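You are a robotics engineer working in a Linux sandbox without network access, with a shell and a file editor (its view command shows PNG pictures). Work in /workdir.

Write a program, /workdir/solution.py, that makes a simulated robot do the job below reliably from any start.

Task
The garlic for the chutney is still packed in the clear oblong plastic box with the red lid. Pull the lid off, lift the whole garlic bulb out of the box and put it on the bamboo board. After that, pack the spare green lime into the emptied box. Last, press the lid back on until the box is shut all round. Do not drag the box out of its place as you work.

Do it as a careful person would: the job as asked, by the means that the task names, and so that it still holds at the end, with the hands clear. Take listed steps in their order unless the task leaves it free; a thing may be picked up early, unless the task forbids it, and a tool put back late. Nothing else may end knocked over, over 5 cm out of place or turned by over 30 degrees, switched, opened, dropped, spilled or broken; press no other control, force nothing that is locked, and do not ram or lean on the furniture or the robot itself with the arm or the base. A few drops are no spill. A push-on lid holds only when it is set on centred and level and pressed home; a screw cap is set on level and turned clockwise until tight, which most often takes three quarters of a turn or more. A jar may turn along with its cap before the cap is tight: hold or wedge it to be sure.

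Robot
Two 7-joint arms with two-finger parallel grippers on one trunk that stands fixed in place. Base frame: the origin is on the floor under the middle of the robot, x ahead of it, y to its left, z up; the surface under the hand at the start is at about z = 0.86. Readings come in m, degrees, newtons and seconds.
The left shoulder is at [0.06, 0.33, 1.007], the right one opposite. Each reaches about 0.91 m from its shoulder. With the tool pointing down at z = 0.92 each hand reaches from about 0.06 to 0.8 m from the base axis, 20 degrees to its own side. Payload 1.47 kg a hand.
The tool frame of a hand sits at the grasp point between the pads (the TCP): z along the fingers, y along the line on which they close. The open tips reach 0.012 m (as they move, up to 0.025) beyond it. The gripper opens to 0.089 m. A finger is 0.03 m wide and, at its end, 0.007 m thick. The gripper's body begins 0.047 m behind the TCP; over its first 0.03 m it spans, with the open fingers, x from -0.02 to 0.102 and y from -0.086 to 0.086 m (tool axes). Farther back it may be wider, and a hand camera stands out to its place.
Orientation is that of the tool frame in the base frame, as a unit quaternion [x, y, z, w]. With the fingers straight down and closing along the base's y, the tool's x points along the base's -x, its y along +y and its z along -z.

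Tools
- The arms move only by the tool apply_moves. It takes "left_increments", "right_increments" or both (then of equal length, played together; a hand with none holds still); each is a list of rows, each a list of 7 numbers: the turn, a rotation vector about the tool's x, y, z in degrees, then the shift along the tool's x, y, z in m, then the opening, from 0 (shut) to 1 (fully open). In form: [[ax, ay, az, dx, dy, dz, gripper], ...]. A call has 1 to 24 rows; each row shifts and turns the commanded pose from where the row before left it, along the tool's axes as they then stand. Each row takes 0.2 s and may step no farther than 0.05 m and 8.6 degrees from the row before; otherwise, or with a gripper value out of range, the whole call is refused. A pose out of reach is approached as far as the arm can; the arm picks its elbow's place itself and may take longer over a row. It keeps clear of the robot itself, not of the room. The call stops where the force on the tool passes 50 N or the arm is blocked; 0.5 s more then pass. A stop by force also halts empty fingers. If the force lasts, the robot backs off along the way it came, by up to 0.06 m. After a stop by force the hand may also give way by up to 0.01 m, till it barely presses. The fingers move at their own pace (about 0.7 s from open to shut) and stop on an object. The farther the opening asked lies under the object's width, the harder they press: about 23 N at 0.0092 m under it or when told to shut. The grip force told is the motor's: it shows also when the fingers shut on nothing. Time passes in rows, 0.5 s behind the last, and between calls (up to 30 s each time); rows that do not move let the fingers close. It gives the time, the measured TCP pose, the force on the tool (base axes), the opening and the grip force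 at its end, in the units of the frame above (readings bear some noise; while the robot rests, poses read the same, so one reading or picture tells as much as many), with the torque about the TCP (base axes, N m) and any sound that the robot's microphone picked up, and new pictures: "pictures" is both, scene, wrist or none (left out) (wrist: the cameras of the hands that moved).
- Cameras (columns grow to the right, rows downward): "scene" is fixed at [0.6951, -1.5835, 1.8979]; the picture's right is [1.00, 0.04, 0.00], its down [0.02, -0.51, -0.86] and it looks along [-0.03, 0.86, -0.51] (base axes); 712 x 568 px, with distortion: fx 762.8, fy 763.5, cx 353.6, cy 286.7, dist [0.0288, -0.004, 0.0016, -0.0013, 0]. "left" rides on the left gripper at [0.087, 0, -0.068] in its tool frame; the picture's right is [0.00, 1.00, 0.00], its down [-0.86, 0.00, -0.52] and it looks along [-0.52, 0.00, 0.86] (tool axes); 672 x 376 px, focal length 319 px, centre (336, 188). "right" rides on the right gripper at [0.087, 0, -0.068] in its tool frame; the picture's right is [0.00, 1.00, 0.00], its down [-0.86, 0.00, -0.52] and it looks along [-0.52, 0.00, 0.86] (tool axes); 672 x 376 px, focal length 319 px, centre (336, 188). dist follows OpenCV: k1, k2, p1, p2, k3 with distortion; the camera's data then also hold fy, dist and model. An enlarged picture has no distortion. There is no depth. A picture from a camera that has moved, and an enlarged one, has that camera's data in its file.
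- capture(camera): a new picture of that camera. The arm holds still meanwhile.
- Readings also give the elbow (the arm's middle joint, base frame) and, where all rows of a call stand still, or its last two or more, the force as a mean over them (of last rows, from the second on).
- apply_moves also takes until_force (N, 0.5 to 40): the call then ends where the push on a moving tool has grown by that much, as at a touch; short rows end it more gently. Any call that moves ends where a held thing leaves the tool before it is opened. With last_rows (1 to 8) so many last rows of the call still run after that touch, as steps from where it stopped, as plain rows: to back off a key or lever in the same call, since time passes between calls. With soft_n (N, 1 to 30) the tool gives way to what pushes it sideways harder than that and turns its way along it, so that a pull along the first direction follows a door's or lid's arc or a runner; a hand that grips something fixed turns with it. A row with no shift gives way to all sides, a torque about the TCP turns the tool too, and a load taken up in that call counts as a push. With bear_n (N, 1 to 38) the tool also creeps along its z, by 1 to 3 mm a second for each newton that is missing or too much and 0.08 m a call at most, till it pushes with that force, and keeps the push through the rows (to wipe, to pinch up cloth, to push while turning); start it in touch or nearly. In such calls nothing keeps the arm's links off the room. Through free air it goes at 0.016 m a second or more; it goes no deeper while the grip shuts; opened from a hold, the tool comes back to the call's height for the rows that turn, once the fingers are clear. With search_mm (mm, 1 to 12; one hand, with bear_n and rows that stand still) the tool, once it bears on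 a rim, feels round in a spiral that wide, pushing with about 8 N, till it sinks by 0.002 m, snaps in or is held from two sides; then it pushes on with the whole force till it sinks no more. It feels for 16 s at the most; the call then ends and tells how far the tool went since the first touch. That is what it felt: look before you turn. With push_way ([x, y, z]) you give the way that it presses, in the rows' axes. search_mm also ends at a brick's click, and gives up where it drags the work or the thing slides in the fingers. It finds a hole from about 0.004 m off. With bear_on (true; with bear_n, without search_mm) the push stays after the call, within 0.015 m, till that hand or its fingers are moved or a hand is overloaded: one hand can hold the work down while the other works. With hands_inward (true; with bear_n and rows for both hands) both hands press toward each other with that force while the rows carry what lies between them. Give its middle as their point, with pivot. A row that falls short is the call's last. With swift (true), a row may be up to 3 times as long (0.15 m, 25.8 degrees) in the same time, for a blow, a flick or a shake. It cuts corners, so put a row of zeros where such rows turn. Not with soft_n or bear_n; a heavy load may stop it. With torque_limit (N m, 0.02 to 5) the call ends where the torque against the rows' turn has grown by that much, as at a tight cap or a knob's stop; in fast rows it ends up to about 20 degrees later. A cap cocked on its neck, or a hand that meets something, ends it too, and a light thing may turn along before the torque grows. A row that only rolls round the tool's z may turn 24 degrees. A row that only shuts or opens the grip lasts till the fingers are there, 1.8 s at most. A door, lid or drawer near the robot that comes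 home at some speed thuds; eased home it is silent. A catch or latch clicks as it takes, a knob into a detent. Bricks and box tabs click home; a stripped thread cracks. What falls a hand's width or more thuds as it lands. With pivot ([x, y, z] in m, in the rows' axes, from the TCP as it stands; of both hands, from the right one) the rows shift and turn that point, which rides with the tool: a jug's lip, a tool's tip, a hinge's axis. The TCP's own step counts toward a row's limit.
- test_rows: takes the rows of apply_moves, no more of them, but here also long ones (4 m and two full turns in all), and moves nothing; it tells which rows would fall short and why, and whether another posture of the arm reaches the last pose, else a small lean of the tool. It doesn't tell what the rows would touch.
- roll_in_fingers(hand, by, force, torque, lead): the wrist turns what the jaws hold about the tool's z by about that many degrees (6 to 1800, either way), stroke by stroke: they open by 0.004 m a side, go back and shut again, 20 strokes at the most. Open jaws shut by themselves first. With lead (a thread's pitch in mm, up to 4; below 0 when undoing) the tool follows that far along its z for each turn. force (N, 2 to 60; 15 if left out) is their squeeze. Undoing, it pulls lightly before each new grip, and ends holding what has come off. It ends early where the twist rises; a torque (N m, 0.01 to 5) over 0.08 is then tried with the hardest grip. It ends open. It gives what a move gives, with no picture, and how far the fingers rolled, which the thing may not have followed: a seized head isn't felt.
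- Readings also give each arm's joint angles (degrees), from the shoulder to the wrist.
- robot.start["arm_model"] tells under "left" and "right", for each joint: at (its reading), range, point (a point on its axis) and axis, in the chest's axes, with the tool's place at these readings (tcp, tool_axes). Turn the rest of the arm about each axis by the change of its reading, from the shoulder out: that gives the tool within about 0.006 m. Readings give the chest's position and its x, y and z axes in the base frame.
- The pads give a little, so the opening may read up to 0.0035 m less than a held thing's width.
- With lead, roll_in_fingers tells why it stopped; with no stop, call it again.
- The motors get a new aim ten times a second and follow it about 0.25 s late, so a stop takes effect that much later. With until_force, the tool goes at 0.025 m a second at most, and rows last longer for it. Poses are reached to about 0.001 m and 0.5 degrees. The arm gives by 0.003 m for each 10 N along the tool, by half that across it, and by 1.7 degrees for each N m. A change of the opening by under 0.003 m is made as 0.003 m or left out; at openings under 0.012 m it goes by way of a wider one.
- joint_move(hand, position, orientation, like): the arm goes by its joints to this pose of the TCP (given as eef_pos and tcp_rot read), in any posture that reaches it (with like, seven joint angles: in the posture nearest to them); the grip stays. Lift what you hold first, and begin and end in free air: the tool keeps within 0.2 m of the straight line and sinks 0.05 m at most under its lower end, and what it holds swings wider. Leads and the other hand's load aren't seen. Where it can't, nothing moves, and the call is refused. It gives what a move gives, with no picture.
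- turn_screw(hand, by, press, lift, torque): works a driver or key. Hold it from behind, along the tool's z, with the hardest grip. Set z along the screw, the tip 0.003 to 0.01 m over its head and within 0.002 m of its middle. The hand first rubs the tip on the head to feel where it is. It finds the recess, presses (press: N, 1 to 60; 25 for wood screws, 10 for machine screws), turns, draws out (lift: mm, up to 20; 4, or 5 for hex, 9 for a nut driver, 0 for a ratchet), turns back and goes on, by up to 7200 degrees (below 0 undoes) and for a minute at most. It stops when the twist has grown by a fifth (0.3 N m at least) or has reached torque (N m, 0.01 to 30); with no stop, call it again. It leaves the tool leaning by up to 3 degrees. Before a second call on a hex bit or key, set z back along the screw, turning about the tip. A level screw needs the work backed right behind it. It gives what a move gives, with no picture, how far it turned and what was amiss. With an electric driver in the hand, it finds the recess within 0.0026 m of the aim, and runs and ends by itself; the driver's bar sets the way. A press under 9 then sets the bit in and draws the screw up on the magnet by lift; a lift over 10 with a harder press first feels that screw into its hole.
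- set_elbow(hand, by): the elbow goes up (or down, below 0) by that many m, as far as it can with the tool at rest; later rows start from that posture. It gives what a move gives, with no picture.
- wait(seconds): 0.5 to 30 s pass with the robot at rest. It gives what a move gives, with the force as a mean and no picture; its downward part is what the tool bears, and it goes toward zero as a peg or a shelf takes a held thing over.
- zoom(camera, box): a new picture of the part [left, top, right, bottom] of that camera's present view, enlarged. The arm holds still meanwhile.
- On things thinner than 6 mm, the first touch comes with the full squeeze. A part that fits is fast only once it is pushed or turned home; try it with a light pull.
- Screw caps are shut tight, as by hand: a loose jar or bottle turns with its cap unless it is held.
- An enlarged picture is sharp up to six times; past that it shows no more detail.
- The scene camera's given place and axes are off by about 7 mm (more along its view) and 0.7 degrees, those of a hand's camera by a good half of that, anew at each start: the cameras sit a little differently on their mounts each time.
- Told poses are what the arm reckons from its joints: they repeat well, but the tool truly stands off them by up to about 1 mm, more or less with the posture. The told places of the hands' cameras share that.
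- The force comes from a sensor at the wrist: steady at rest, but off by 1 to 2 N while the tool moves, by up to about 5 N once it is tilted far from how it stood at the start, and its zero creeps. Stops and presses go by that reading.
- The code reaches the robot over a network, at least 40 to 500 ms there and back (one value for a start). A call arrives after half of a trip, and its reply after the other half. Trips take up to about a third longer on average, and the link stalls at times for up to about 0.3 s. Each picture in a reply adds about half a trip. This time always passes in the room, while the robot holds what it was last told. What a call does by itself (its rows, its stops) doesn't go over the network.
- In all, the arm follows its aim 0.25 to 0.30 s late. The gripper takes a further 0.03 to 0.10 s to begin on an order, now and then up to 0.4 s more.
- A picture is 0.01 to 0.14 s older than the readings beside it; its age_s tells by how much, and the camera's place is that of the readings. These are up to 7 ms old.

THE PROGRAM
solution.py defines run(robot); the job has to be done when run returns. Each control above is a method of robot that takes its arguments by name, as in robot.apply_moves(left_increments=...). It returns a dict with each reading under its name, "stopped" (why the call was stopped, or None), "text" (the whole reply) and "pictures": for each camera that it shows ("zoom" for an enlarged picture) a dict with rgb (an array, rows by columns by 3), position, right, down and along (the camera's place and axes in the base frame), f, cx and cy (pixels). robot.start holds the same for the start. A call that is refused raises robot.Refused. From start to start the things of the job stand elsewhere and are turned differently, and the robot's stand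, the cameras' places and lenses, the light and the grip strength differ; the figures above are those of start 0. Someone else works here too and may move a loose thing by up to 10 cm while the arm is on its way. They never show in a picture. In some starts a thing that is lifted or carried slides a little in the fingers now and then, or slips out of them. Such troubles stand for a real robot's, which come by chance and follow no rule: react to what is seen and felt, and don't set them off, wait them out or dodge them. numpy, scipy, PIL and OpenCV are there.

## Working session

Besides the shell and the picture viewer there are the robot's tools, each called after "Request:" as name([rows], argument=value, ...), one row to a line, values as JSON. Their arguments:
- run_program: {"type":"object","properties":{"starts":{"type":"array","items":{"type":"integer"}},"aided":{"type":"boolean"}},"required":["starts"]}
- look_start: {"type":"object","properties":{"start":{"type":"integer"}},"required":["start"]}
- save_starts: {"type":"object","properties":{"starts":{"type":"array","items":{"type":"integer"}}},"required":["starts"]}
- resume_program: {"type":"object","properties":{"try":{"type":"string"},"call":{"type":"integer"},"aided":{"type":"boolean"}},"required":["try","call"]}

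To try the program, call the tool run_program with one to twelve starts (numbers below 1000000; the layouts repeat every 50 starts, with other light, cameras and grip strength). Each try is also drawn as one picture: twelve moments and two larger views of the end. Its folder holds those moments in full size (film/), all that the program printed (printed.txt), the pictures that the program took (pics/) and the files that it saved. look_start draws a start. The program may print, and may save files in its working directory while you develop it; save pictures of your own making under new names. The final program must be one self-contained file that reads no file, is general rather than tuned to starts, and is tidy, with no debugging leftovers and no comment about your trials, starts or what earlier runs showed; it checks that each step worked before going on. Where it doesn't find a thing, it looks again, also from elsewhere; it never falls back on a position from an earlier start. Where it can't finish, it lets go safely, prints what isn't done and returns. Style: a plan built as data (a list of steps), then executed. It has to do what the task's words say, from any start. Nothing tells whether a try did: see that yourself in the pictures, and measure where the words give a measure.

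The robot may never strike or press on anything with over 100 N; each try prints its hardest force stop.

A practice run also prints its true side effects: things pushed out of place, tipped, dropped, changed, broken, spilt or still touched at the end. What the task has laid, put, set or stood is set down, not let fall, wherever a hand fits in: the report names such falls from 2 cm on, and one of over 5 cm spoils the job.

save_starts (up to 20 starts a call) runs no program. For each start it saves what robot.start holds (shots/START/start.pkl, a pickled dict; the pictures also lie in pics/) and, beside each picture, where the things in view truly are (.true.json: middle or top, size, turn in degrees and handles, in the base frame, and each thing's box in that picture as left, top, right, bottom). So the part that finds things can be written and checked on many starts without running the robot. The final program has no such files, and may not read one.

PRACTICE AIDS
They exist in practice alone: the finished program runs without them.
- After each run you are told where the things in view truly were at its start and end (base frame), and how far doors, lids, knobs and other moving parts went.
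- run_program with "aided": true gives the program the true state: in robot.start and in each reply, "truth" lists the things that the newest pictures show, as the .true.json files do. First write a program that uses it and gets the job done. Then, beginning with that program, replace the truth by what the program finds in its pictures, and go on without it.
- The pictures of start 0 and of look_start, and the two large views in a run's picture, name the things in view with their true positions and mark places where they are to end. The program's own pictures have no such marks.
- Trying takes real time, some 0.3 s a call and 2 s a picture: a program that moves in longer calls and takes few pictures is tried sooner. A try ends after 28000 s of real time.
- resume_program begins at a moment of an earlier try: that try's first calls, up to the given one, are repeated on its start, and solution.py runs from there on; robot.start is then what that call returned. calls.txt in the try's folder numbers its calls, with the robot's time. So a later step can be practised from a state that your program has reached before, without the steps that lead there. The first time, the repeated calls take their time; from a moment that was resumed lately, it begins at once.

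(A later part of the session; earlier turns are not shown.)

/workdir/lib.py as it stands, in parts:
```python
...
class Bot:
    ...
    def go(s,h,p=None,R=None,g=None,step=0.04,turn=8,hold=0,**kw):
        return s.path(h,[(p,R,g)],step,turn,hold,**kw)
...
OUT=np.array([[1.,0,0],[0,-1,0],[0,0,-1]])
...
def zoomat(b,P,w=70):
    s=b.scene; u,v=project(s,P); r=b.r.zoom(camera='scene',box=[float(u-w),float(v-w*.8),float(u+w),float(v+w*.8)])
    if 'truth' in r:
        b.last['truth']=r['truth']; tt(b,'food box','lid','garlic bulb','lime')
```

Request:
run_program(starts=[1,3,8,12,19,22], aided=true)

```text
start 1: the program ran to its end; ended at 162 s after 74 calls; force stops 0; side effects: none; picture: runs/008_start1/film.png
truly, at the start (base frame, m): food box middle [0.58, 0.03, 0.89], turned 0.0 degrees; garlic bulb middle [0.579, 0.029, 0.89], turned -90.0 degrees; bamboo board middle [0.863, -0.115, 0.869], turned -94.0 degrees; lime middle [0.494, 0.385, 0.884]; food box top [0.58, 0.03, 0.864], turned 0.0 degrees; lid middle [0.58, 0.03, 0.919], turned 0.0 degrees
truly, at the end (base frame, m): food box middle [0.581, 0.023, 0.89], turned 0.0 degrees; garlic bulb middle [0.786, 0.056, 0.904], turned 159.0 degrees; bamboo board middle [0.863, -0.115, 0.869], turned -94.0 degrees; lime middle [0.592, 0.019, 0.887]; food box top [0.581, 0.023, 0.864], turned 0.0 degrees; lid middle [0.581, 0.024, 0.921], turned 0.0 degrees; garlic clove middle [0.738, 0.279, 0.87], turned 126.0 degrees; garlic clove middle [0.732, 0.242, 0.87], turned -142.0 degrees; small steel plate middle [0.76, 0.255, 0.868], turned -90.0 degrees; garlic clove middle [0.775, 0.281, 0.87], turned 94.0 degrees; garlic clove middle [0.764, 0.223, 0.87], turned -90.0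 degrees; garlic clove middle [0.79, 0.249, 0.87], turned 2.0 degrees; small steel bowl middle [0.73, 0.435, 0.88], turned -90.0 degrees; small steel bowl middle [0.82, 0.38, 0.88], turned -90.0 degrees; tempering pan middle [0.812, -0.169, 0.917], turned -90.0 degrees; flowered dish middle [0.874, -0.146, 0.892], turned -90.0 degrees
p=[ 0.5551 -0.1553  0.9073] z=[ 0.006  0.004 -1.   ] y=[ 0.    -1.    -0.004] F=[-0.2, -0.5, 0.5] M=[0.1, -0.04, 0.0] w=0.036 gf=0.4 stop=stopped in row 8 (right hand): the force on the tool changed by as muc
 t=144.3 right p=[ 0.5554 -0.1551  0.9082] z=[-0.002 -0.    -1.   ] y=[ 0. -1.  0.] F=[0.3, -0.4, 1.9] M=[0.13, -0.05, 0.01] w=0.012 gf=27.8 stop=None
 t=145.8 right p=[ 0.5545 -0.1554  0.9822] z=[-0.004 -0.002 -1.   ] y=[ 0.    -1.     0.002] F=[-0.1, -0.4, -0.6] M=[0.06, 0.0, 0.02] w=0.012 gf=27.8 stop=None
 t=148.1 right p=[ 0.5802 -0.0147  0.9762] z=[ 0.008 -0.    -1.   ] y=[-0.002 -1.    -0.   ] F=[-0.3, -0.1, -0.5] M=[0.02, -0.06, 0.01] w=0.012 gf=27.9 stop=None
   MOVED lidover lid [0.555, -0.112, 0.878] -> [0.581, 0.028, 0.947] 0.0 1
 t=149.1 right p=[ 0.5807 -0.0128  0.9644] z=[-0.002  0.002 -1.   ] y=[-0.    -1.    -0.002] F=[0.0, -0.4, -0.3] M=[0.07, 0.0, 0.02] w=0.012 gf=27.7 stop=None
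 t=151.0 right p=[ 0.5802 -0.0127  0.9585] z=[-0.004 -0.    -1.   ] y=[ 0. -1.  0.] F=[-0.1, -0.7, 1.1] M=[0.09, -0.01, 0.01] w=0.012 gf=28.1 stop=stopped in row 6 (right hand): the force on the tool changed by as muc
 t=153.3 right p=[ 0.5796 -0.0117  0.9574] z=[-0.004 -0.    -1.   ] y=[ 0. -1.  0.] F=[-0.4, -0.3, 0.1] M=[0.06, -0.05, 0.01] w=0.036 gf=0.1 stop=None
 t=155.1 right p=[0.5993 0.022  1.074 ] z=[ 0.006 -0.006 -1.   ] y=[-0.    -1.     0.006] F=[-0.2, -0.1, -0.1] M=[0.02, -0.02, 0.0] w=0.0 gf=22.1 stop=None
     ['right hand out of reach, approached as far as the arm can: row 4 (row 4: the arm is stretched; short by 0.028 m and 0.0 degrees)']
   MOVED lidloose lid [0.581, 0.028, 0.947] -> [0.58, 0.03, 0.921] 0.0 0
 t=156.8 right p=[0.5799 0.0302 0.9602] z=[ 0.     0.002 -1.   ] y=[ 0.    -1.    -0.002] F=[-0.2, -0.5, -0.2] M=[0.08, -0.04, 0.01] w=0.0 gf=22.5 stop=None
 t=160.1 right p=[0.5808 0.0309 0.9492] z=[ 0.008  0.008 -1.   ] y=[ 0.    -1.    -0.008] F=[-4.0, -3.6, 16.0] M=[-0.01, 0.18, 0.02] w=0.0 gf=21.7 stop=None
     ['heard: snap']
 t=161.8 right p=[0.6    0.0303 1.0589] z=[-0.006  0.002 -1.   ] y=[-0.    -1.    -0.002] F=[-0.2, -0.2, 0.2] M=[0.03, -0.02, 0.02] w=0.0888 gf=0.1 stop=None
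     ['right hand out of reach, approached as far as the arm can: row 4 (row 4: the arm is stretched; short by 0.028 m and 0.0 degrees)']
   MOVED shut food box [0.58, 0.03, 0.89] -> [0.581, 0.023, 0.89] 0.0 0
   MOVED shut lime [0.589, 0.021, 0.888] -> [0.592, 0.019, 0.887] None None
   MOVED shut lid [0.58, 0.03, 0.921] -> [0.581, 0.024, 0.921] 0.0 0

start 3: the program ran to its end; ended at 160 s after 74 calls; force stops 0; side effects: none; picture: runs/008_start3/film.png
truly, at the start (base frame, m): food box middle [0.53, -0.02, 0.89], turned 0.0 degrees; garlic bulb middle [0.529, -0.021, 0.89], turned -90.0 degrees; bamboo board middle [0.813, -0.165, 0.869], turned -94.0 degrees; lime middle [0.586, 0.361, 0.884]; food box top [0.53, -0.02, 0.864], turned 0.0 degrees; lid middle [0.53, -0.02, 0.919], turned 0.0 degrees; garlic clove middle [0.682, 0.192, 0.87], turned -142.0 degrees; garlic clove middle [0.688, 0.229, 0.87], turned 126.0 degrees
truly, at the end (base frame, m): food box middle [0.531, -0.029, 0.89], turned 1.0 degrees; garlic bulb middle [0.736, 0.004, 0.904], turned 154.0 degrees; bamboo board middle [0.813, -0.165, 0.869], turned -94.0 degrees; lime middle [0.521, -0.036, 0.888]; food box top [0.531, -0.029, 0.864], turned 1.0 degrees; lid middle [0.531, -0.029, 0.919], turned 1.0 degrees; small steel bowl middle [0.68, 0.385, 0.88], turned -90.0 degrees; garlic clove middle [0.688, 0.229, 0.87], turned 126.0 degrees; garlic clove middle [0.682, 0.192, 0.87], turned -142.0 degrees; garlic clove middle [0.725, 0.231, 0.87], turned 94.0 degrees; small steel plate middle [0.71, 0.205, 0.868], turned -90.0 degrees; garlic clove middle [0.714, 0.173, 0.87], turned -90.0 degrees; garlic clove middle [0.74, 0.199, 0.87], turned 2.0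 degrees; small steel bowl middle [0.77, 0.33, 0.88], turned -90.0 degrees; tempering pan middle [0.762, -0.219, 0.917], turned -90.0 degrees; small steel bowl middle [0.78, 0.43, 0.88], turned -90.0 degrees
F=[-0.2, -0.1, 0.0] M=[0.0, -0.01, -0.01] w=0.036 gf=0.0 stop=None
 t=137.7 right p=[ 0.5082 -0.2096  0.9203] z=[-0.002 -0.002 -1.   ] y=[-0.02  -1.     0.002] F=[-0.1, -0.4, 0.3] M=[0.06, 0.0, 0.0] w=0.036 gf=0.0 stop=None
 t=140.1 right p=[ 0.5078 -0.2103  0.9074] z=[ 0.004  0.002 -1.   ] y=[-0.01  -1.    -0.002] F=[-0.2, -0.2, 0.7] M=[0.02, 0.02, 0.0] w=0.036 gf=0.0 stop=stopped in row 8 (right hand): the force on the tool changed by as muc
 t=142.0 right p=[ 0.5082 -0.2098  0.9081] z=[ 0.004  0.004 -1.   ] y=[-0.01  -1.    -0.004] F=[0.3, 0.0, 2.7] M=[0.07, -0.01, -0.01] w=0.012 gf=28.0 stop=None
 t=143.6 right p=[ 0.507  -0.2097  0.9815] z=[ 0.002  0.002 -1.   ] y=[-0.01  -1.    -0.002] F=[0.1, -0.2, -0.2] M=[0.0, 0.01, 0.0] w=0.012 gf=27.8 stop=None
 t=145.9 right p=[ 0.5306 -0.0647  0.975 ] z=[ 0.002 -0.002 -1.   ] y=[-0.002 -1.     0.002] F=[0.0, -0.4, -0.3] M=[0.05, 0.01, -0.01] w=0.012 gf=27.8 stop=None
   MOVED lidover lid [0.508, -0.166, 0.878] -> [0.53, -0.022, 0.945] 0.0 0
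 t=147.7 right p=[ 0.5312 -0.0636  0.9652] z=[ 0.002 -0.002 -1.   ] y=[-0.004 -1.     0.002] F=[0.0, -0.1, 0.0] M=[-0.01, 0.02, -0.01] w=0.012 gf=27.9 stop=None
 t=149.7 right p=[ 0.5304 -0.0627  0.959 ] z=[ 0.004 -0.002 -1.   ] y=[-0.004 -1.     0.002] F=[0.0, -0.2, 0.7] M=[-0.02, -0.01, -0.01] w=0.012 gf=27.1 stop=stopped in row 7 (right hand): the force on the tool changed by as muc
 t=151.3 right p=[ 0.5304 -0.0627  0.959 ] z=[ 0.004 -0.002 -1.   ] y=[-0.004 -1.     0.002] F=[0.1, 0.0, 0.2] M=[-0.01, 0.02, 0.0] w=0.036 gf=0.1 stop=None
 t=152.8 right p=[ 0.5549 -0.0218  1.0994] z=[-0.004  0.004 -1.   ] y=[ 0.004 -1.    -0.004] F=[0.0, -0.3, -0.4] M=[0.04, 0.0, 0.01] w=0.0 gf=21.8 stop=None
   MOVED lidloose lid [0.53, -0.022, 0.945] -> [0.53, -0.021, 0.921] 0.0 0
 t=154.6 right p=[ 0.5306 -0.0211  0.9602] z=[-0.006 -0.008 -1.   ] y=[ 0.006 -1.     0.008] F=[0.1, -0.2, 0.1] M=[0.01, 0.03, 0.0] w=0.0 gf=22.0 stop=None
 t=157.9 right p=[ 0.5324 -0.02    0.9476] z=[ 0.006  0.01  -1.   ] y=[-0.004 -1.    -0.01 ] F=[-3.8, -3.7, 17.1] M=[-0.08, 0.24, 0.02] w=0.0 gf=22.4 stop=None
     ['heard: snap']
 t=159.6 right p=[ 0.555  -0.0217  1.0876] z=[ 0.004  0.002 -1.   ] y=[-0.002 -1.    -0.002] F=[0.0, -0.4, 0.2] M=[0.04, 0.01, 0.0] w=0.0883 gf=0.0 stop=None
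   MOVED shut food box [0.531, -0.021, 0.89] -> [0.531, -0.029, 0.89] 1.0 0
   MOVED shut lime [0.52, -0.029, 0.888] -> [0.521, -0.036, 0.888] None None
   MOVED shut lid [0.53, -0.021, 0.921] -> [0.531, -0.029, 0.919] 1.0 0

start 8: the program ran to its end; ended at 162 s after 74 calls; force stops 0; side effects: none; picture: runs/008_start8/film.png
truly, at the start (base frame, m): food box middle [0.38, 0.03, 0.89], turned 0.0 degrees; garlic bulb middle [0.379, 0.029, 0.89], turned -90.0 degrees; bamboo board middle [0.663, -0.115, 0.869], turned -94.0 degrees; lime middle [0.402, 0.496, 0.884]; food box top [0.38, 0.03, 0.864], turned 0.0 degrees; lid middle [0.38, 0.03, 0.919], turned 0.0 degrees; garlic clove middle [0.532, 0.242, 0.87], turned -142.0 degrees; garlic clove middle [0.538, 0.279, 0.87], turned 126.0 degrees; garlic clove middle [0.564, 0.223, 0.87], turned -90.0 degrees; small steel plate middle [0.56, 0.255, 0.868], turned -90.0 degrees; garlic clove middle [0.575, 0.281, 0.87], turned 94.0 degrees; garlic clove middle [0.59, 0.249, 0.87], turned 2.0 degrees; tempering pan middle [0.612, -0.169, 0.917], turned -90.0 degrees; small steel bowl middle [0.53, 0.435, 0.88], turned -90.0 degrees; steel spoon middle [0.677, -0.2, 0.93], turned -84.0 degrees
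truly, at the end (base frame, m): food box middle [0.38, 0.029, 0.89], turned 0.0 degrees; garlic bulb middle [0.585, 0.053, 0.904], turned 150.0 degrees; bamboo board middle [0.663, -0.115, 0.869], turned -94.0 degrees; lime middle [0.372, 0.021, 0.888]; food box top [0.38, 0.029, 0.864], turned 0.0 degrees; garlic clove middle [0.538, 0.279, 0.87], turned 126.0 degrees; garlic clove middle [0.532, 0.242, 0.87], turned -142.0 degrees; lid middle [0.355, -0.178, 0.878], turned -1.0 degrees; small steel plate middle [0.56, 0.255, 0.868], turned -90.0 degrees; garlic clove middle [0.575, 0.281, 0.87], turned 94.0 degrees; garlic clove middle [0.564, 0.223, 0.87], turned -90.0 degrees; garlic clove middle [0.59, 0.249, 0.87], turned 2.0 degrees; small steel bowl middle [0.53, 0.435, 0.88], turned -90.0 degrees; small steel bowl middle [0.62, 0.38, 0.88], turned -90.0 degrees; tempering pan middle [0.612, -0.169, 0.917], turned -90.0 degrees; flowered dish middle [0.674, -0.147, 0.892], turned -90.0 degrees
004 -1.   ] y=[-0.    -1.    -0.004] F=[-0.2, -0.2, 0.1] M=[0.01, -0.03, 0.0] w=0.036 gf=0.1 stop=None
 t=137.2 right p=[ 0.3814 -0.1163  1.0502] z=[-0.002 -0.004 -1.   ] y=[ 0.002 -1.     0.004] F=[0.2, 0.0, -0.1] M=[0.01, 0.03, 0.0] w=0.036 gf=0.1 stop=None
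 t=139.0 right p=[ 0.356  -0.1615  0.925 ] z=[ 0.002  0.004 -1.   ] y=[ 0.002 -1.    -0.004] F=[0.2, -0.2, 0.1] M=[0.03, 0.03, 0.0] w=0.036 gf=0.0 stop=None
 t=140.0 right p=[ 0.3566 -0.1611  0.9194] z=[ 0.004 -0.006 -1.   ] y=[ 0.002 -1.     0.006] F=[0.2, 0.1, -0.2] M=[-0.01, 0.02, 0.0] w=0.036 gf=0.0 stop=None
 t=142.5 right p=[ 0.3568 -0.1606  0.9074] z=[ 0.004 -0.006 -1.   ] y=[ 0.002 -1.     0.006] F=[0.1, 0.2, 0.0] M=[-0.03, 0.05, 0.0] w=0.036 gf=0.0 stop=stopped in row 9 (right hand): the force on the tool changed by as muc
 t=144.4 right p=[ 0.357  -0.1605  0.9083] z=[ 0.006 -0.004 -1.   ] y=[-0.008 -1.     0.004] F=[0.8, 0.3, 1.9] M=[0.05, 0.03, -0.01] w=0.012 gf=27.7 stop=None
 t=146.1 right p=[ 0.3573 -0.1614  0.9823] z=[-0.    -0.002 -1.   ] y=[-0.006 -1.     0.002] F=[0.3, 0.3, -0.3] M=[-0.04, 0.05, 0.0] w=0.0 gf=21.7 stop=stopped in row 4 (right hand): the held thing left the tool; the comma
 t=148.4 right p=[ 0.3804 -0.0157  0.9753] z=[-0.004  0.002 -1.   ] y=[-0.    -1.    -0.002] F=[0.3, 0.4, -0.1] M=[-0.05, 0.04, 0.0] w=0.0 gf=22.7 stop=None
   MOVED lidover lid [0.356, -0.117, 0.878] -> [0.355, -0.178, 0.878] -1.0 0
 t=150.2 right p=[ 0.3793 -0.0131  0.9647] z=[ 0.006 -0.006 -1.   ] y=[-0.    -1.     0.006] F=[0.2, -0.2, 0.0] M=[0.03, 0.02, 0.0] w=0.0 gf=22.0 stop=None
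 t=152.3 right p=[ 0.3805 -0.013   0.9502] z=[-0.006  0.002 -1.   ] y=[-0.    -1.    -0.002] F=[0.4, 0.2, 0.2] M=[-0.02, 0.05, 0.0] w=0.0 gf=22.2 stop=None
 t=154.0 right p=[ 0.3805 -0.0131  0.95  ] z=[-0.006  0.002 -1.   ] y=[-0.    -1.    -0.002] F=[0.3, 0.0, 0.1] M=[0.0, 0.04, 0.0] w=0.036 gf=0.0 stop=None
 t=155.5 right p=[0.4042 0.0282 1.1004] z=[ 0.004 -0.    -1.   ] y=[-0.002 -1.    -0.   ] F=[0.1, -0.1, 0.0] M=[0.03, 0.01, 0.0] w=0.0 gf=22.4 stop=None
 t=157.2 right p=[0.3798 0.0294 0.9602] z=[ 0.004 -0.    -1.   ] y=[-0.002 -1.    -0.   ] F=[0.2, 0.1, -0.2] M=[-0.02, 0.02, 0.0] w=0.0 gf=22.6 stop=None
 t=160.5 right p=[0.3805 0.03   0.9358] z=[-0.006 -0.002 -1.   ] y=[-0.002 -1.     0.002] F=[-0.1, 0.2, 0.1] M=[-0.04, -0.01, 0.0] w=0.0 gf=22.5 stop=None
 t=162.2 right p=[0.4045 0.0278 1.0995] z=[-0.     0.006 -1.   ] y=[ 0.002 -1.    -0.006] F=[0.2, 0.0, -0.4] M=[0.01, 0.03, -0.01] w=0.0888 gf=0.1 stop=None

start 12: the program crashed; ended at 80 s after 34 calls; force stops 0; side effects: none; picture: runs/008_start12/film.png
truly, at the start (base frame, m): food box middle [0.58, -0.02, 0.89], turned 0.0 degrees; garlic bulb middle [0.579, -0.021, 0.89], turned -90.0 degrees; bamboo board middle [0.863, -0.165, 0.869], turned -94.0 degrees; lime middle [0.512, 0.416, 0.884]; lid middle [0.58, -0.02, 0.919], turned 0.0 degrees
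truly, at the end (base frame, m): food box middle [0.58, -0.02, 0.89], turned 0.0 degrees; garlic bulb middle [0.579, -0.022, 0.89], turned -90.0 degrees; bamboo board middle [0.863, -0.165, 0.869], turned -94.0 degrees; lime middle [0.512, 0.416, 0.884]; food box top [0.58, -0.02, 0.864], turned 0.0 degrees; lid middle [0.555, -0.162, 0.878], turned 0.0 degrees; tempering pan middle [0.812, -0.219, 0.917], turned -90.0 degrees; steel spoon middle [0.877, -0.251, 0.93], turned -84.0 degrees; garlic clove middle [0.732, 0.192, 0.87], turned -142.0 degrees; flowered dish middle [0.874, -0.197, 0.892], turned -90.0 degrees; turmeric cup middle [0.792, -0.561, 0.882], turned -90.0 degrees; garlic clove middle [0.764, 0.173, 0.87], turned -90.0 degrees; garlic clove middle [0.738, 0.228, 0.87], turned 126.0 degrees; rock salt cup middle [0.753, -0.615, 0.882], turned -90.0 degrees; small steel plate middle [0.76, 0.205, 0.868], turned -90.0 degrees; garlic clove middle [0.79, 0.199, 0.87], turned 2.0 degrees
truly, parts that move: top left counter drawer slides from 0 (shut) to 705 (open) mm: 0 at the start, 0 to 0 on the way, 0 at the end
arry lid [0.58, -0.02, 0.919] -> [0.556, -0.167, 0.939] 0.0 1
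 t=66.6 right p=[ 0.52   -0.2101  0.9155] z=[-0.002 -0.006 -1.   ] y=[-0.004 -1.     0.006] F=[0.0, -0.2, -0.5] M=[0.03, 0.01, 0.0] w=0.012 gf=20.8 stop=None
 t=68.8 right p=[ 0.5199 -0.2097  0.9072] z=[-0.004  0.004 -1.   ] y=[-0.004 -1.    -0.004] F=[-0.2, -0.1, 0.0] M=[0.0, -0.07, -0.02] w=0.012 gf=20.8 stop=stopped in row 7 (right hand): the force on the tool changed by as muc
 t=70.5 right p=[ 0.52   -0.2097  0.9072] z=[-0.004  0.004 -1.   ] y=[-0.004 -1.    -0.004] F=[-0.2, -0.2, -0.5] M=[0.03, -0.04, 0.0] w=0.0353 gf=0.1 stop=None
 t=72.5 right p=[ 0.5794 -0.1898  1.0992] z=[ 0.008 -0.002 -1.   ] y=[ 0.006 -1.     0.002] F=[0.1, -0.1, -0.8] M=[0.02, 0.01, 0.0] w=0.0353 gf=0.0 stop=None
   MOVED liddown lid [0.556, -0.167, 0.939] -> [0.555, -0.162, 0.878] 0.0 0
 t=74.3 right p=[ 0.5791 -0.3203  1.1212] z=[-0.006  0.004 -1.   ] y=[-0.006 -1.    -0.004] F=[0.3, -0.3, -0.3] M=[0.05, 0.05, 0.0] w=0.0353 gf=0.0 stop=None
 t=76.2 left p=[ 0.5218 -0.0201  0.885 ] z=[ 0.927  0.006 -0.375] y=[ 0.006 -1.    -0.001] F=[-2.2, 1.6, -1.1] M=[-0.1, -0.27, -0.24] w=0.0884 gf=0.1 stop=None
 t=77.6 left p=[ 0.4649 -0.0191  0.8898] z=[ 0.927 -0.003 -0.375] y=[-0.003 -1.     0.001] F=[-2.3, 1.6, -1.0] M=[-0.12, -0.26, -0.25] w=0.0884 gf=0.1 stop=None
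 t=79.4 left p=[ 0.4396 -0.0207  1.0204] z=[ 0.926 -0.001 -0.377] y=[-0.002 -1.    -0.001] F=[-2.0, 2.1, -0.9] M=[-0.13, -0.25, -0.32] w=0.0884 gf=0.1 stop=None
Traceback (most recent call last):
  File "solution.py", line 88, in run
    try: main(robot)
         ~~~~^^^^^^^
  File "solution.py", line 130, in main
    jm(b,'left',at(0.025,0,1.1),OUT,[45,10,0,90,0,80,40])
    ~~^^^^^^^^^^^^^^^^^^^^^^^^^^^^^^^^^^^^^^^^^^^^^^^^^^^
  File "solution.py", line 58, in jm
    b.last=b.r.joint_move(hand=h,position=[float(x) for x in p],orientation=quat(R),**kw); b.show(h,'jm'); print('   q',b.last[h+'_joint angles'],b.last[h+'_elbow'])
           ~~~~~~~~~~~~~~^^^^^^^^^^^^^^^^^^^^^^^^^^^^^^^^^^^^^^^^^^^^^^^^^^^^^^^^^^^^^^^^
Refused: it found no way there; nothing moved

start 19: the program ran to its end; ended at 185 s after 74 calls; force stops 0; side effects: none; picture: runs/008_start19/film.png
truly, at the start (base frame, m): food box middle [0.43, -0.02, 0.89], turned 0.0 degrees; garlic bulb middle [0.429, -0.021, 0.89], turned -90.0 degrees; bamboo board middle [0.713, -0.165, 0.869], turned -94.0 degrees; lime middle [0.407, 0.451, 0.884]; lid middle [0.43, -0.02, 0.919], turned 0.0 degrees; garlic clove middle [0.582, 0.192, 0.87], turned -142.0 degrees; garlic clove middle [0.588, 0.229, 0.87], turned 126.0 degrees; garlic clove middle [0.614, 0.173, 0.87], turned -90.0 degrees; small steel plate middle [0.61, 0.205, 0.868], turned -90.0 degrees; tempering pan middle [0.662, -0.219, 0.917], turned -90.0 degrees; garlic clove middle [0.625, 0.231, 0.87], turned 94.0 degrees; garlic clove middle [0.64, 0.199, 0.87], turned 2.0 degrees
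truly, at the end (base frame, m): food box middle [0.432, -0.017, 0.89], turned 0.0 degrees; garlic bulb middle [0.634, 0.005, 0.904], turned 150.0 degrees; bamboo board middle [0.713, -0.165, 0.869], turned -94.0 degrees; lime middle [0.426, -0.022, 0.888]; food box top [0.432, -0.017, 0.864], turned 0.0 degrees; lid middle [0.432, -0.017, 0.919], turned 0.0 degrees; small steel bowl middle [0.58, 0.385, 0.88], turned -90.0 degrees; garlic clove middle [0.588, 0.229, 0.87], turned 126.0 degrees; garlic clove middle [0.582, 0.192, 0.87], turned -142.0 degrees; garlic clove middle [0.625, 0.231, 0.87], turned 94.0 degrees; small steel plate middle [0.61, 0.205, 0.868], turned -90.0 degrees; garlic clove middle [0.614, 0.173, 0.87], turned -90.0 degrees; garlic clove middle [0.64, 0.199, 0.87], turned 2.0 degrees; small steel bowl middle [0.67, 0.33, 0.88], turned -90.0 degrees; tempering pan middle [0.662, -0.219, 0.917], turned -90.0 degrees; small steel bowl middle [0.68, 0.43, 0.88], turned -90.0 degrees
=[0.1, 0.6, 0.0] M=[-0.09, 0.01, 0.0] w=0.036 gf=0.2 stop=None
 t=160.7 right p=[ 0.4062 -0.2078  0.9201] z=[-0.004  0.    -1.   ] y=[-0.002 -1.     0.   ] F=[0.1, 0.2, -0.4] M=[-0.02, 0.01, 0.01] w=0.036 gf=0.1 stop=None
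 t=163.4 right p=[ 0.4068 -0.2073  0.9076] z=[-0.004  0.    -1.   ] y=[-0.002 -1.     0.   ] F=[0.0, 0.1, 0.5] M=[-0.02, 0.03, 0.0] w=0.036 gf=0.0 stop=stopped in row 9 (right hand): the force on the tool changed by as muc
 t=165.6 right p=[ 0.406  -0.2072  0.908 ] z=[-0.002  0.002 -1.   ] y=[-0.002 -1.    -0.002] F=[0.4, 0.6, 1.7] M=[0.01, 0.0, -0.02] w=0.0119 gf=28.0 stop=None
 t=167.4 right p=[ 0.4057 -0.2076  0.9822] z=[-0.004  0.    -1.   ] y=[-0.002 -1.     0.   ] F=[0.2, 0.4, -0.3] M=[-0.07, 0.04, 0.0] w=0.0119 gf=27.7 stop=None
 t=169.2 right p=[ 0.4308 -0.0615  0.9756] z=[ 0.006  0.002 -1.   ] y=[ 0.008 -1.    -0.002] F=[0.0, 0.4, -0.5] M=[-0.07, 0.0, -0.01] w=0.0119 gf=28.0 stop=None
   MOVED lidover lid [0.406, -0.164, 0.878] -> [0.431, -0.019, 0.946] 0.0 1
 t=170.7 right p=[ 0.4309 -0.0627  0.9647] z=[-0.004  0.    -1.   ] y=[-0.004 -1.     0.   ] F=[-0.2, 0.2, -0.4] M=[-0.03, -0.02, 0.0] w=0.0119 gf=27.6 stop=None
 t=173.1 right p=[ 0.4309 -0.0624  0.9508] z=[ 0.006  0.002 -1.   ] y=[-0.002 -1.    -0.002] F=[-0.1, 0.4, -0.5] M=[-0.07, 0.0, 0.0] w=0.0119 gf=27.7 stop=None
 t=174.9 right p=[ 0.4309 -0.0625  0.951 ] z=[ 0.006  0.002 -1.   ] y=[-0.002 -1.    -0.002] F=[0.1, 0.4, -0.2] M=[-0.05, 0.03, 0.0] w=0.036 gf=0.0 stop=None
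 t=176.7 right p=[ 0.4567 -0.0175  1.0999] z=[-0.002  0.002 -1.   ] y=[ 0.006 -1.    -0.002] F=[0.3, 0.6, -0.3] M=[-0.07, 0.04, 0.0] w=0.0 gf=21.9 stop=None
   MOVED lidloose lid [0.431, -0.019, 0.946] -> [0.431, -0.02, 0.921] 0.0 0
 t=179.0 right p=[ 0.43   -0.0213  0.9603] z=[-0.    -0.004 -1.   ] y=[-0.004 -1.     0.004] F=[0.3, 0.5, -0.4] M=[-0.07, 0.06, 0.0] w=0.0 gf=22.2 stop=None
 t=182.8 right p=[ 0.4317 -0.0199  0.9483] z=[-0.    -0.004 -1.   ] y=[-0.004 -1.     0.004] F=[-0.2, 0.7, 0.9] M=[-0.07, -0.01, 0.0] w=0.0 gf=22.1 stop=stopped in row 13 (right hand): the force on the tool changed by as mu
     ['heard: snap']
 t=184.8 right p=[ 0.4559 -0.0215  1.0996] z=[-0.004  0.002 -1.   ] y=[ 0.006 -1.    -0.002] F=[0.1, 0.3, -0.2] M=[-0.04, 0.03, 0.0] w=0.0887 gf=0.0 stop=None
   MOVED shut food box [0.431, -0.02, 0.89] -> [0.432, -0.017, 0.89] 0.0 0
   MOVED shut lime [0.424, -0.025, 0.888] -> [0.426, -0.022, 0.888] None None
   MOVED shut lid [0.431, -0.02, 0.921] -> [0.432, -0.017, 0.919] 0.0 0

start 22: the program ran to its end; ended at 172 s after 74 calls; force stops 0; side effects: none; picture: runs/008_start22/film.png
truly, at the start (base frame, m): food box middle [0.48, 0.03, 0.89], turned 0.0 degrees; garlic bulb middle [0.479, 0.029, 0.89], turned -90.0 degrees; bamboo board middle [0.763, -0.115, 0.869], turned -94.0 degrees; lime middle [0.493, 0.507, 0.884]; food box top [0.48, 0.03, 0.864], turned 0.0 degrees; lid middle [0.48, 0.03, 0.919], turned 0.0 degrees
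truly, at the end (base frame, m): food box middle [0.482, 0.035, 0.89], turned 1.0 degrees; garlic bulb middle [0.688, 0.055, 0.904], turned 154.0 degrees; bamboo board middle [0.763, -0.115, 0.869], turned -94.0 degrees; lime middle [0.487, 0.032, 0.887]; food box top [0.482, 0.035, 0.864], turned 1.0 degrees; lid middle [0.481, 0.036, 0.924], turned 1.0 degrees; garlic clove middle [0.638, 0.279, 0.87], turned 126.0 degrees; garlic clove middle [0.632, 0.242, 0.87], turned -142.0 degrees; small steel plate middle [0.66, 0.255, 0.868], turned -90.0 degrees; garlic clove middle [0.675, 0.281, 0.87], turned 94.0 degrees; garlic clove middle [0.664, 0.223, 0.87], turned -90.0 degrees; garlic clove middle [0.69, 0.249, 0.87], turned 2.0 degrees; small steel bowl middle [0.63, 0.435, 0.88], turned -90.0 degrees; small steel bowl middle [0.72, 0.38, 0.88], turned -90.0 degrees; tempering pan middle [0.712, -0.169, 0.917], turned -90.0 degrees; flowered dish middle [0.774, -0.147, 0.892], turned -90.0 degrees
05, -0.01] w=0.036 gf=0.1 stop=None
 t=150.7 right p=[ 0.457  -0.1621  0.9075] z=[-0.002  0.008 -1.   ] y=[-0.006 -1.    -0.008] F=[-0.1, 0.0, 0.4] M=[0.04, -0.03, 0.01] w=0.036 gf=0.3 stop=stopped in row 9 (right hand): the force on the tool changed by as muc
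 t=152.7 right p=[ 0.4572 -0.1618  0.9082] z=[ 0.002  0.002 -1.   ] y=[-0.004 -1.    -0.002] F=[0.3, 0.3, 2.5] M=[0.06, -0.03, 0.03] w=0.012 gf=27.3 stop=None
 t=154.2 right p=[ 0.4561 -0.1623  0.9824] z=[ 0.002 -0.    -1.   ] y=[-0.004 -1.    -0.   ] F=[0.1, 0.5, -0.6] M=[-0.08, -0.02, 0.0] w=0.012 gf=27.8 stop=None
 t=156.6 right p=[ 0.4805 -0.014   0.9752] z=[ 0.002  0.002 -1.   ] y=[ 0.    -1.    -0.002] F=[-0.2, 0.2, -0.7] M=[-0.04, -0.06, 0.01] w=0.012 gf=27.7 stop=None
   MOVED lidover lid [0.457, -0.118, 0.878] -> [0.48, 0.029, 0.945] 0.0 1
 t=158.6 right p=[ 0.479  -0.012   0.9644] z=[ 0.002  0.002 -1.   ] y=[ 0.002 -1.    -0.002] F=[0.2, 0.1, -0.4] M=[-0.03, -0.01, 0.0] w=0.012 gf=27.9 stop=None
 t=160.4 right p=[ 0.4794 -0.0119  0.9593] z=[ 0.002  0.002 -1.   ] y=[ 0.002 -1.    -0.002] F=[0.2, 0.3, 0.2] M=[-0.04, 0.0, 0.01] w=0.012 gf=27.7 stop=stopped in row 5 (right hand): the force on the tool changed by as muc
 t=161.9 right p=[ 0.4795 -0.0119  0.9596] z=[ 0.002  0.004 -1.   ] y=[ 0.002 -1.    -0.004] F=[0.1, 0.1, 0.6] M=[-0.03, -0.03, -0.01] w=0.036 gf=0.2 stop=None
 t=164.3 right p=[0.5059 0.0304 1.0988] z=[-0.002 -0.006 -1.   ] y=[ 0.    -1.     0.006] F=[-0.1, 0.2, 0.0] M=[-0.02, -0.02, -0.01] w=0.0 gf=22.4 stop=None
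   MOVED lidloose food box [0.48, 0.03, 0.89] -> [0.48, 0.034, 0.89] 1.0 0
   MOVED lidloose lime [0.485, 0.026, 0.887] -> [0.485, 0.03, 0.887] None None
   MOVED lidloose lid [0.48, 0.029, 0.945] -> [0.479, 0.034, 0.925] 1.0 4
 t=166.1 right p=[0.4788 0.0339 0.96  ] z=[-0.006 -0.002 -1.   ] y=[ 0.    -1.     0.002] F=[-0.2, 0.2, 0.1] M=[-0.04, -0.04, 0.0] w=0.0 gf=22.2 stop=None
 t=169.4 right p=[0.4817 0.0361 0.9535] z=[ 0.022  0.01  -1.   ] y=[-0.002 -1.    -0.01 ] F=[-0.5, -0.5, 0.7] M=[-0.02, -0.07, -0.01] w=0.0 gf=22.5 stop=stopped in row 13 (right hand): the force on the tool changed by as mu
 t=171.8 right p=[0.5062 0.0354 1.0993] z=[-0.006 -0.002 -1.   ] y=[-0.002 -1.     0.002] F=[0.0, 0.1, -0.1] M=[-0.03, -0.02, 0.0] w=0.0888 gf=0.0 stop=None
   MOVED shut food box [0.48, 0.034, 0.89] -> [0.482, 0.035, 0.89] 1.0 0
   MOVED shut lime [0.485, 0.03, 0.887] -> [0.487, 0.032, 0.887] None None
   MOVED shut lid [0.479, 0.034, 0.925] -> [0.481, 0.036, 0.924] 1.0 4
```

```bash
cd /workdir; for s in 1 3 8 12 19 22; do echo == $s; grep -v "^ t=.*stop=None\|^jm" runs/008_start$s/printed.txt | grep -v "changed by as" | cut -c1-220 | head -60; done; ls runs/008_start1
```

```text
== 1
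   q [5.7, 27.1, -2.9, 49.9, 1.1, 103.2, 3.2] [0.2401, 0.315, 1.2439]
   q [25.5, 34.3, 2.7, 36.1, -1.8, 109.6, 27.3] [0.2469, -0.238, 1.219]
     ['right hand out of reach, approached as far as the arm can: row 1 (row 1: the arm is stretched; short by 0.024 m and 0.0 degrees)']
     ['right hand out of reach, approached as far as the arm can: row 8 (row 8: the arm is stretched; short by 0.004 m and 4.0 degrees)']
     ['left hand out of reach, approached as far as the arm can: row 5 (row 5: the arm is stretched; short by 0.019 m and 0.0 degrees)']
   q [45.7, -13.2, 8.5, 144.7, -95.0, 47.5, 126.9] [0.043, 0.336, 1.304]
     ['heard: pop']
   MOVED lidcarry lid [0.58, 0.03, 0.919] -> [0.555, -0.116, 0.94] 0.0 2
   MOVED liddown lid [0.555, -0.116, 0.94] -> [0.555, -0.112, 0.878] 0.0 0
   q [29.2, 39.4, -0.9, 38.8, 0.6, 101.8, 28.6] [0.258, 0.2201, 1.2]
   MOVED garlicup garlic bulb [0.58, 0.029, 0.89] -> [0.58, 0.029, 0.976] -90.0 3
   MOVED garlicover garlic bulb [0.58, 0.029, 0.976] -> [0.774, 0.061, 0.964] 160.0 28
   MOVED garlicdown garlic bulb [0.774, 0.061, 0.964] -> [0.786, 0.056, 0.904] 159.0 3
   q [17.1, 2.3, 2.7, 120.3, -38.7, 76.4, 125.5] [0.121, 0.3088, 1.2979]
   MOVED limeup lime [0.494, 0.385, 0.884] -> [0.493, 0.327, 0.954] None None
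   MOVED limeover lime [0.493, 0.327, 0.954] -> [0.582, 0.031, 0.977] None None
   MOVED limedown lime [0.582, 0.031, 0.977] -> [0.59, 0.021, 0.888] None None
     ['right hand out of reach, approached as far as the arm can: row 7 (row 7: the arm is stretched; short by 0.005 m and 0.0 degrees)']
   MOVED lidover lid [0.555, -0.112, 0.878] -> [0.581, 0.028, 0.947] 0.0 1
     ['right hand out of reach, approached as far as the arm can: row 4 (row 4: the arm is stretched; short by 0.028 m and 0.0 degrees)']
   MOVED lidloose lid [0.581, 0.028, 0.947] -> [0.58, 0.03, 0.921] 0.0 0
     ['heard: snap']
     ['right hand out of reach, approached as far as the arm can: row 4 (row 4: the arm is stretched; short by 0.028 m and 0.0 degrees)']
   MOVED shut food box [0.58, 0.03, 0.89] -> [0.581, 0.023, 0.89] 0.0 0
   MOVED shut lime [0.589, 0.021, 0.888] -> [0.592, 0.019, 0.887] None None
   MOVED shut lid [0.58, 0.03, 0.921] -> [0.581, 0.024, 0.921] 0.0 0
== 3
   q [8.5, 12.3, -4.9, 71.5, 0.9, 96.3, 3.7] [0.1729, 0.3179, 1.282]
   q [26.6, 11.6, -2.9, 70.6, 0.4, 98.0, 23.8] [0.16, -0.2831, 1.283]
     ['left hand out of reach, approached as far as the arm can: row 8 (row 8: the arm is stretched; short by 0.034 m and 0.0 degrees)']
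   q [62.9, -9.2, 4.6, 140.9, -86.5, 58.5, 126.5] [0.0578, 0.3239, 1.3052]
     ['heard: pop']
   MOVED lidcarry lid [0.531, -0.021, 0.919] -> [0.508, -0.168, 0.939] 0.0 1
   MOVED liddown lid [0.508, -0.168, 0.939] -> [0.508, -0.166, 0.878] -1.0 0
   q [35.1, 32.6, 0.4, 49.9, -0.1, 97.5, 35.3] [0.2249, 0.214, 1.2251]
   MOVED garlicup garlic bulb [0.53, -0.022, 0.89] -> [0.529, -0.02, 0.975] -89.0 4
   MOVED garlicover garlic bulb [0.529, -0.02, 0.975] -> [0.726, 0.008, 0.963] 155.0 28
   MOVED garlicdown garlic bulb [0.726, 0.008, 0.963] -> [0.736, 0.004, 0.904] 154.0 3
   q [22.0, 19.7, -3.3, 97.8, -37.2, 80.0, 121.2] [0.199, 0.2768, 1.2651]
   MOVED limeup lime [0.586, 0.361, 0.884] -> [0.585, 0.302, 0.955] None None
   MOVED limeover lime [0.585, 0.302, 0.955] -> [0.529, -0.021, 0.977] None None
   MOVED limedown lime [0.529, -0.021, 0.977] -> [0.52, -0.029, 0.888] None None
   MOVED lidover lid [0.508, -0.166, 0.878] -> [0.53, -0.022, 0.945] 0.0 0
   MOVED lidloose lid [0.53, -0.022, 0.945] -> [0.53, -0.021, 0.921] 0.0 0
     ['heard: snap']
   MOVED shut food box [0.531, -0.021, 0.89] -> [0.531, -0.029, 0.89] 1.0 0
   MOVED shut lime [0.52, -0.029, 0.888] -> [0.521, -0.036, 0.888] None None
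   MOVED shut lid [0.53, -0.021, 0.921] -> [0.531, -0.029, 0.919] 1.0 0
== 8
   q [6.6, -18.1, -0.3, 105.1, -0.3, 93.1, 6.4] [0.0188, 0.3349, 1.3022]
   q [36.8, -10.0, 2.1, 95.8, 0.2, 94.3, 39.0] [0.0592, -0.3281, 1.3049]
   q [65.3, -27.7, 28.5, 154.4, -61.2, 69.4, 124.5] [-0.0022, 0.406, 1.2882]
     ['heard: pop']
   MOVED lidcarry lid [0.38, 0.029, 0.919] -> [0.355, -0.118, 0.939] 0.0 1
   MOVED liddown lid [0.355, -0.118, 0.939] -> [0.356, -0.117, 0.878] 0.0 0
   q [43.2, -3.7, -2.2, 99.3, 0.0, 84.4, 41.0] [0.086, 0.309, 1.3031]
   MOVED garlicup garlic bulb [0.38, 0.028, 0.89] -> [0.379, 0.03, 0.974] -90.0 3
   MOVED garlicover garlic bulb [0.379, 0.03, 0.974] -> [0.576, 0.059, 0.962] 150.0 28
   MOVED garlicdown garlic bulb [0.576, 0.059, 0.962] -> [0.585, 0.053, 0.904] 150.0 3
   q [-10.9, -20.9, 15.5, 144.7, -38.8, 64.4, 113.6] [0.0061, 0.305, 1.299]
   MOVED limeup lime [0.402, 0.496, 0.884] -> [0.402, 0.436, 0.953] None None
   MOVED limeover lime [0.402, 0.436, 0.953] -> [0.381, 0.03, 0.977] None None
   MOVED limedown lime [0.381, 0.03, 0.977] -> [0.372, 0.021, 0.888] None None
 t=146.1 right p=[ 0.3573 -0.1614  0.9823] z=[-0.    -0.002 -1.   ] y=[-0.006 -1.     0.002] F=[0.3, 0.3, -0.3] M=[-0.04, 0.05, 0.0] w=0.0 gf=21.7 stop=stopped in row 4 (right hand): the held thing left the tool; the com
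   MOVED lidover lid [0.356, -0.117, 0.878] -> [0.355, -0.178, 0.878] -1.0 0
== 12
   q [4.3, 26.4, -0.4, 51.0, 0.2, 102.4, 3.9] [0.2369, 0.317, 1.246]
   q [23.6, 25.0, -2.5, 51.2, 0.9, 103.9, 21.6] [0.2179, -0.263, 1.2499]
     ['right hand out of reach, approached as far as the arm can: row 2 (row 2: the arm is stretched; short by 0.023 m and 0.0 degrees)']
     ['left hand out of reach, approached as far as the arm can: row 5 (row 5: the arm is stretched; short by 0.034 m and 0.0 degrees)']
     ['left hand out of reach, approached as far as the arm can: row 9 (row 9: the arm is stretched; short by 0.005 m and 4.0 degrees)']
   q [48.4, -5.1, 11.2, 136.6, -91.6, 52.5, 126.5] [0.0689, 0.305, 1.303]
     ['heard: pop']
   MOVED lidcarry lid [0.58, -0.02, 0.919] -> [0.556, -0.167, 0.939] 0.0 1
   MOVED liddown lid [0.556, -0.167, 0.939] -> [0.555, -0.162, 0.878] 0.0 0
Traceback (most recent call last):
  File "solution.py", line 88, in run
    try: main(robot)
         ~~~~^^^^^^^
  File "solution.py", line 130, in main
    jm(b,'left',at(0.025,0,1.1),OUT,[45,10,0,90,0,80,40])
    ~~^^^^^^^^^^^^^^^^^^^^^^^^^^^^^^^^^^^^^^^^^^^^^^^^^^^
  File "solution.py", line 58, in jm
    b.last=b.r.joint_move(hand=h,position=[float(x) for x in p],orientation=quat(R),**kw); b.show(h,'jm'); print('   q',b.last[h+'_joint angles'],b.last[h+'_elbow'])
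           ~~~~~~~~~~~~~~^^^^^^^^^^^^^^^^^^^^^^^^^^^^^^^^^^^^^^^^^^^^^^^^^^^^^^^^^^^^^^^^
Refused: it found no way there; nothing moved
== 19
   q [7.7, -8.9, -2.1, 96.5, -0.1, 92.4, 5.5] [0.0668, 0.331, 1.3051]
   q [28.5, -7.5, 1.1, 93.3, 0.0, 94.2, 29.7] [0.0711, -0.3231, 1.304]
   q [75.6, -13.9, 9.9, 145.1, -74.0, 70.5, 128.0] [0.0459, 0.347, 1.3041]
     ['heard: pop']
   MOVED lidcarry lid [0.431, -0.02, 0.919] -> [0.407, -0.167, 0.939] 0.0 0
   MOVED liddown lid [0.407, -0.167, 0.939] -> [0.406, -0.164, 0.878] 0.0 0
   q [42.5, 10.6, -1.3, 82.1, 0.3, 87.2, 41.2] [0.139, 0.26, 1.285]
   MOVED garlicup garlic bulb [0.43, -0.021, 0.89] -> [0.43, -0.021, 0.977] -90.0 3
   MOVED garlicover garlic bulb [0.43, -0.021, 0.977] -> [0.624, 0.01, 0.96] 150.0 27
   MOVED garlicdown garlic bulb [0.624, 0.01, 0.96] -> [0.634, 0.005, 0.904] 150.0 3
   q [-7.5, -18.4, 20.0, 141.8, -36.3, 68.8, 118.3] [0.0171, 0.3061, 1.301]
   MOVED limeup lime [0.407, 0.451, 0.884] -> [0.406, 0.393, 0.954] None None
   MOVED limeover lime [0.406, 0.393, 0.954] -> [0.43, -0.018, 0.977] None None
   MOVED limedown lime [0.43, -0.018, 0.977] -> [0.424, -0.025, 0.888] None None
   MOVED lidover lid [0.406, -0.164, 0.878] -> [0.431, -0.019, 0.946] 0.0 1
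   MOVED lidloose lid [0.431, -0.019, 0.946] -> [0.431, -0.02, 0.921] 0.0 0
     ['heard: snap']
   MOVED shut food box [0.431, -0.02, 0.89] -> [0.432, -0.017, 0.89] 0.0 0
   MOVED shut lime [0.424, -0.025, 0.888] -> [0.426, -0.022, 0.888] None None
   MOVED shut lid [0.431, -0.02, 0.921] -> [0.432, -0.017, 0.919] 0.0 0
== 22
   q [18.9, 1.2, -14.3, 85.4, 0.4, 93.4, 4.6] [0.1179, 0.3241, 1.2989]
   q [39.7, 7.0, -8.9, 76.5, 1.1, 96.7, 31.1] [0.132, -0.2799, 1.291]
   q [60.6, -23.1, 12.0, 153.2, -80.1, 59.1, 125.2] [0.0171, 0.3829, 1.2971]
     ['heard: pop']
   MOVED lidcarry lid [0.48, 0.029, 0.919] -> [0.456, -0.118, 0.94] 0.0 0
   MOVED liddown lid [0.456, -0.118, 0.94] -> [0.457, -0.118, 0.878] 0.0 0
   q [38.8, 12.6, -5.7, 79.6, 1.1, 87.7, 33.3] [0.153, 0.262, 1.282]
   MOVED garlicup garlic bulb [0.479, 0.028, 0.89] -> [0.479, 0.029, 0.975] -91.0 2
   MOVED garlicover garlic bulb [0.479, 0.029, 0.975] -> [0.676, 0.059, 0.96] 155.0 27
   MOVED garlicdown garlic bulb [0.676, 0.059, 0.96] -> [0.688, 0.055, 0.904] 154.0 3
   q [0.1, -2.7, 2.9, 127.2, -44.5, 65.9, 115.4] [0.099, 0.327, 1.3021]
   MOVED limeup lime [0.493, 0.507, 0.884] -> [0.493, 0.449, 0.953] None None
   MOVED limeover lime [0.493, 0.449, 0.953] -> [0.481, 0.031, 0.975] None None
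   MOVED limedown lime [0.481, 0.031, 0.975] -> [0.485, 0.026, 0.887] None None
   MOVED lidover lid [0.457, -0.118, 0.878] -> [0.48, 0.029, 0.945] 0.0 1
   MOVED lidloose food box [0.48, 0.03, 0.89] -> [0.48, 0.034, 0.89] 1.0 0
   MOVED lidloose lime [0.485, 0.026, 0.887] -> [0.485, 0.03, 0.887] None None
   MOVED lidloose lid [0.48, 0.029, 0.945] -> [0.479, 0.034, 0.925] 1.0 4
   MOVED shut food box [0.48, 0.034, 0.89] -> [0.482, 0.035, 0.89] 1.0 0
   MOVED shut lime [0.485, 0.03, 0.887] -> [0.487, 0.032, 0.887] None None
   MOVED shut lid [0.479, 0.034, 0.925] -> [0.481, 0.036, 0.924] 1.0 4
calls.txt
film
film.png
log.pkl
pics
printed.txt
solution.py
```

```bash
cd /workdir; tail -12 runs/008_start1/calls.txt | tr '\n' ';'; cat > e6.py <<'E'
def run(robot):
    b=Bot(robot); b.g={'left':1,'right':0}
    c=np.array([0.58,0.03,0])
    zoomat(b,c+[-0.0,0,0.92],70)
    for dx,dy,F in [(0,0,6),(0,0,12),(0,0,20),(0,0,30),(-0.045,0,20),(0.045,0,20),(0,0,30)]:
        print('PRESS',dx,dy,F)
        b.go('right',c+[dx,dy,0.956],OUT)
        b.go('right',c+[dx,dy,0.92],OUT,step=0.002,until_force=F)
        b.go('right',c+[dx,dy,0.96],OUT)
        b.go('right',c+[dx,dy,0.94],OUT,step=0.001,until_force=2)
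        b.go('right',c+[dx,dy,0.96],OUT)
        zoomat(b,c+[-0.0,0,0.92],70)
E
cat lib.py e6.py > solution.py
```

```text
63 140.0 s apply_moves;64 142.3 s apply_moves;65 144.3 s apply_moves;66 145.8 s apply_moves;67 148.1 s apply_moves;68 149.1 s apply_moves;69 151.0 s apply_moves;70 153.3 s apply_moves;71 155.1 s apply_moves;72 156.8 s apply_moves;73 160.1 s apply_moves;74 161.8 s apply_moves;
```

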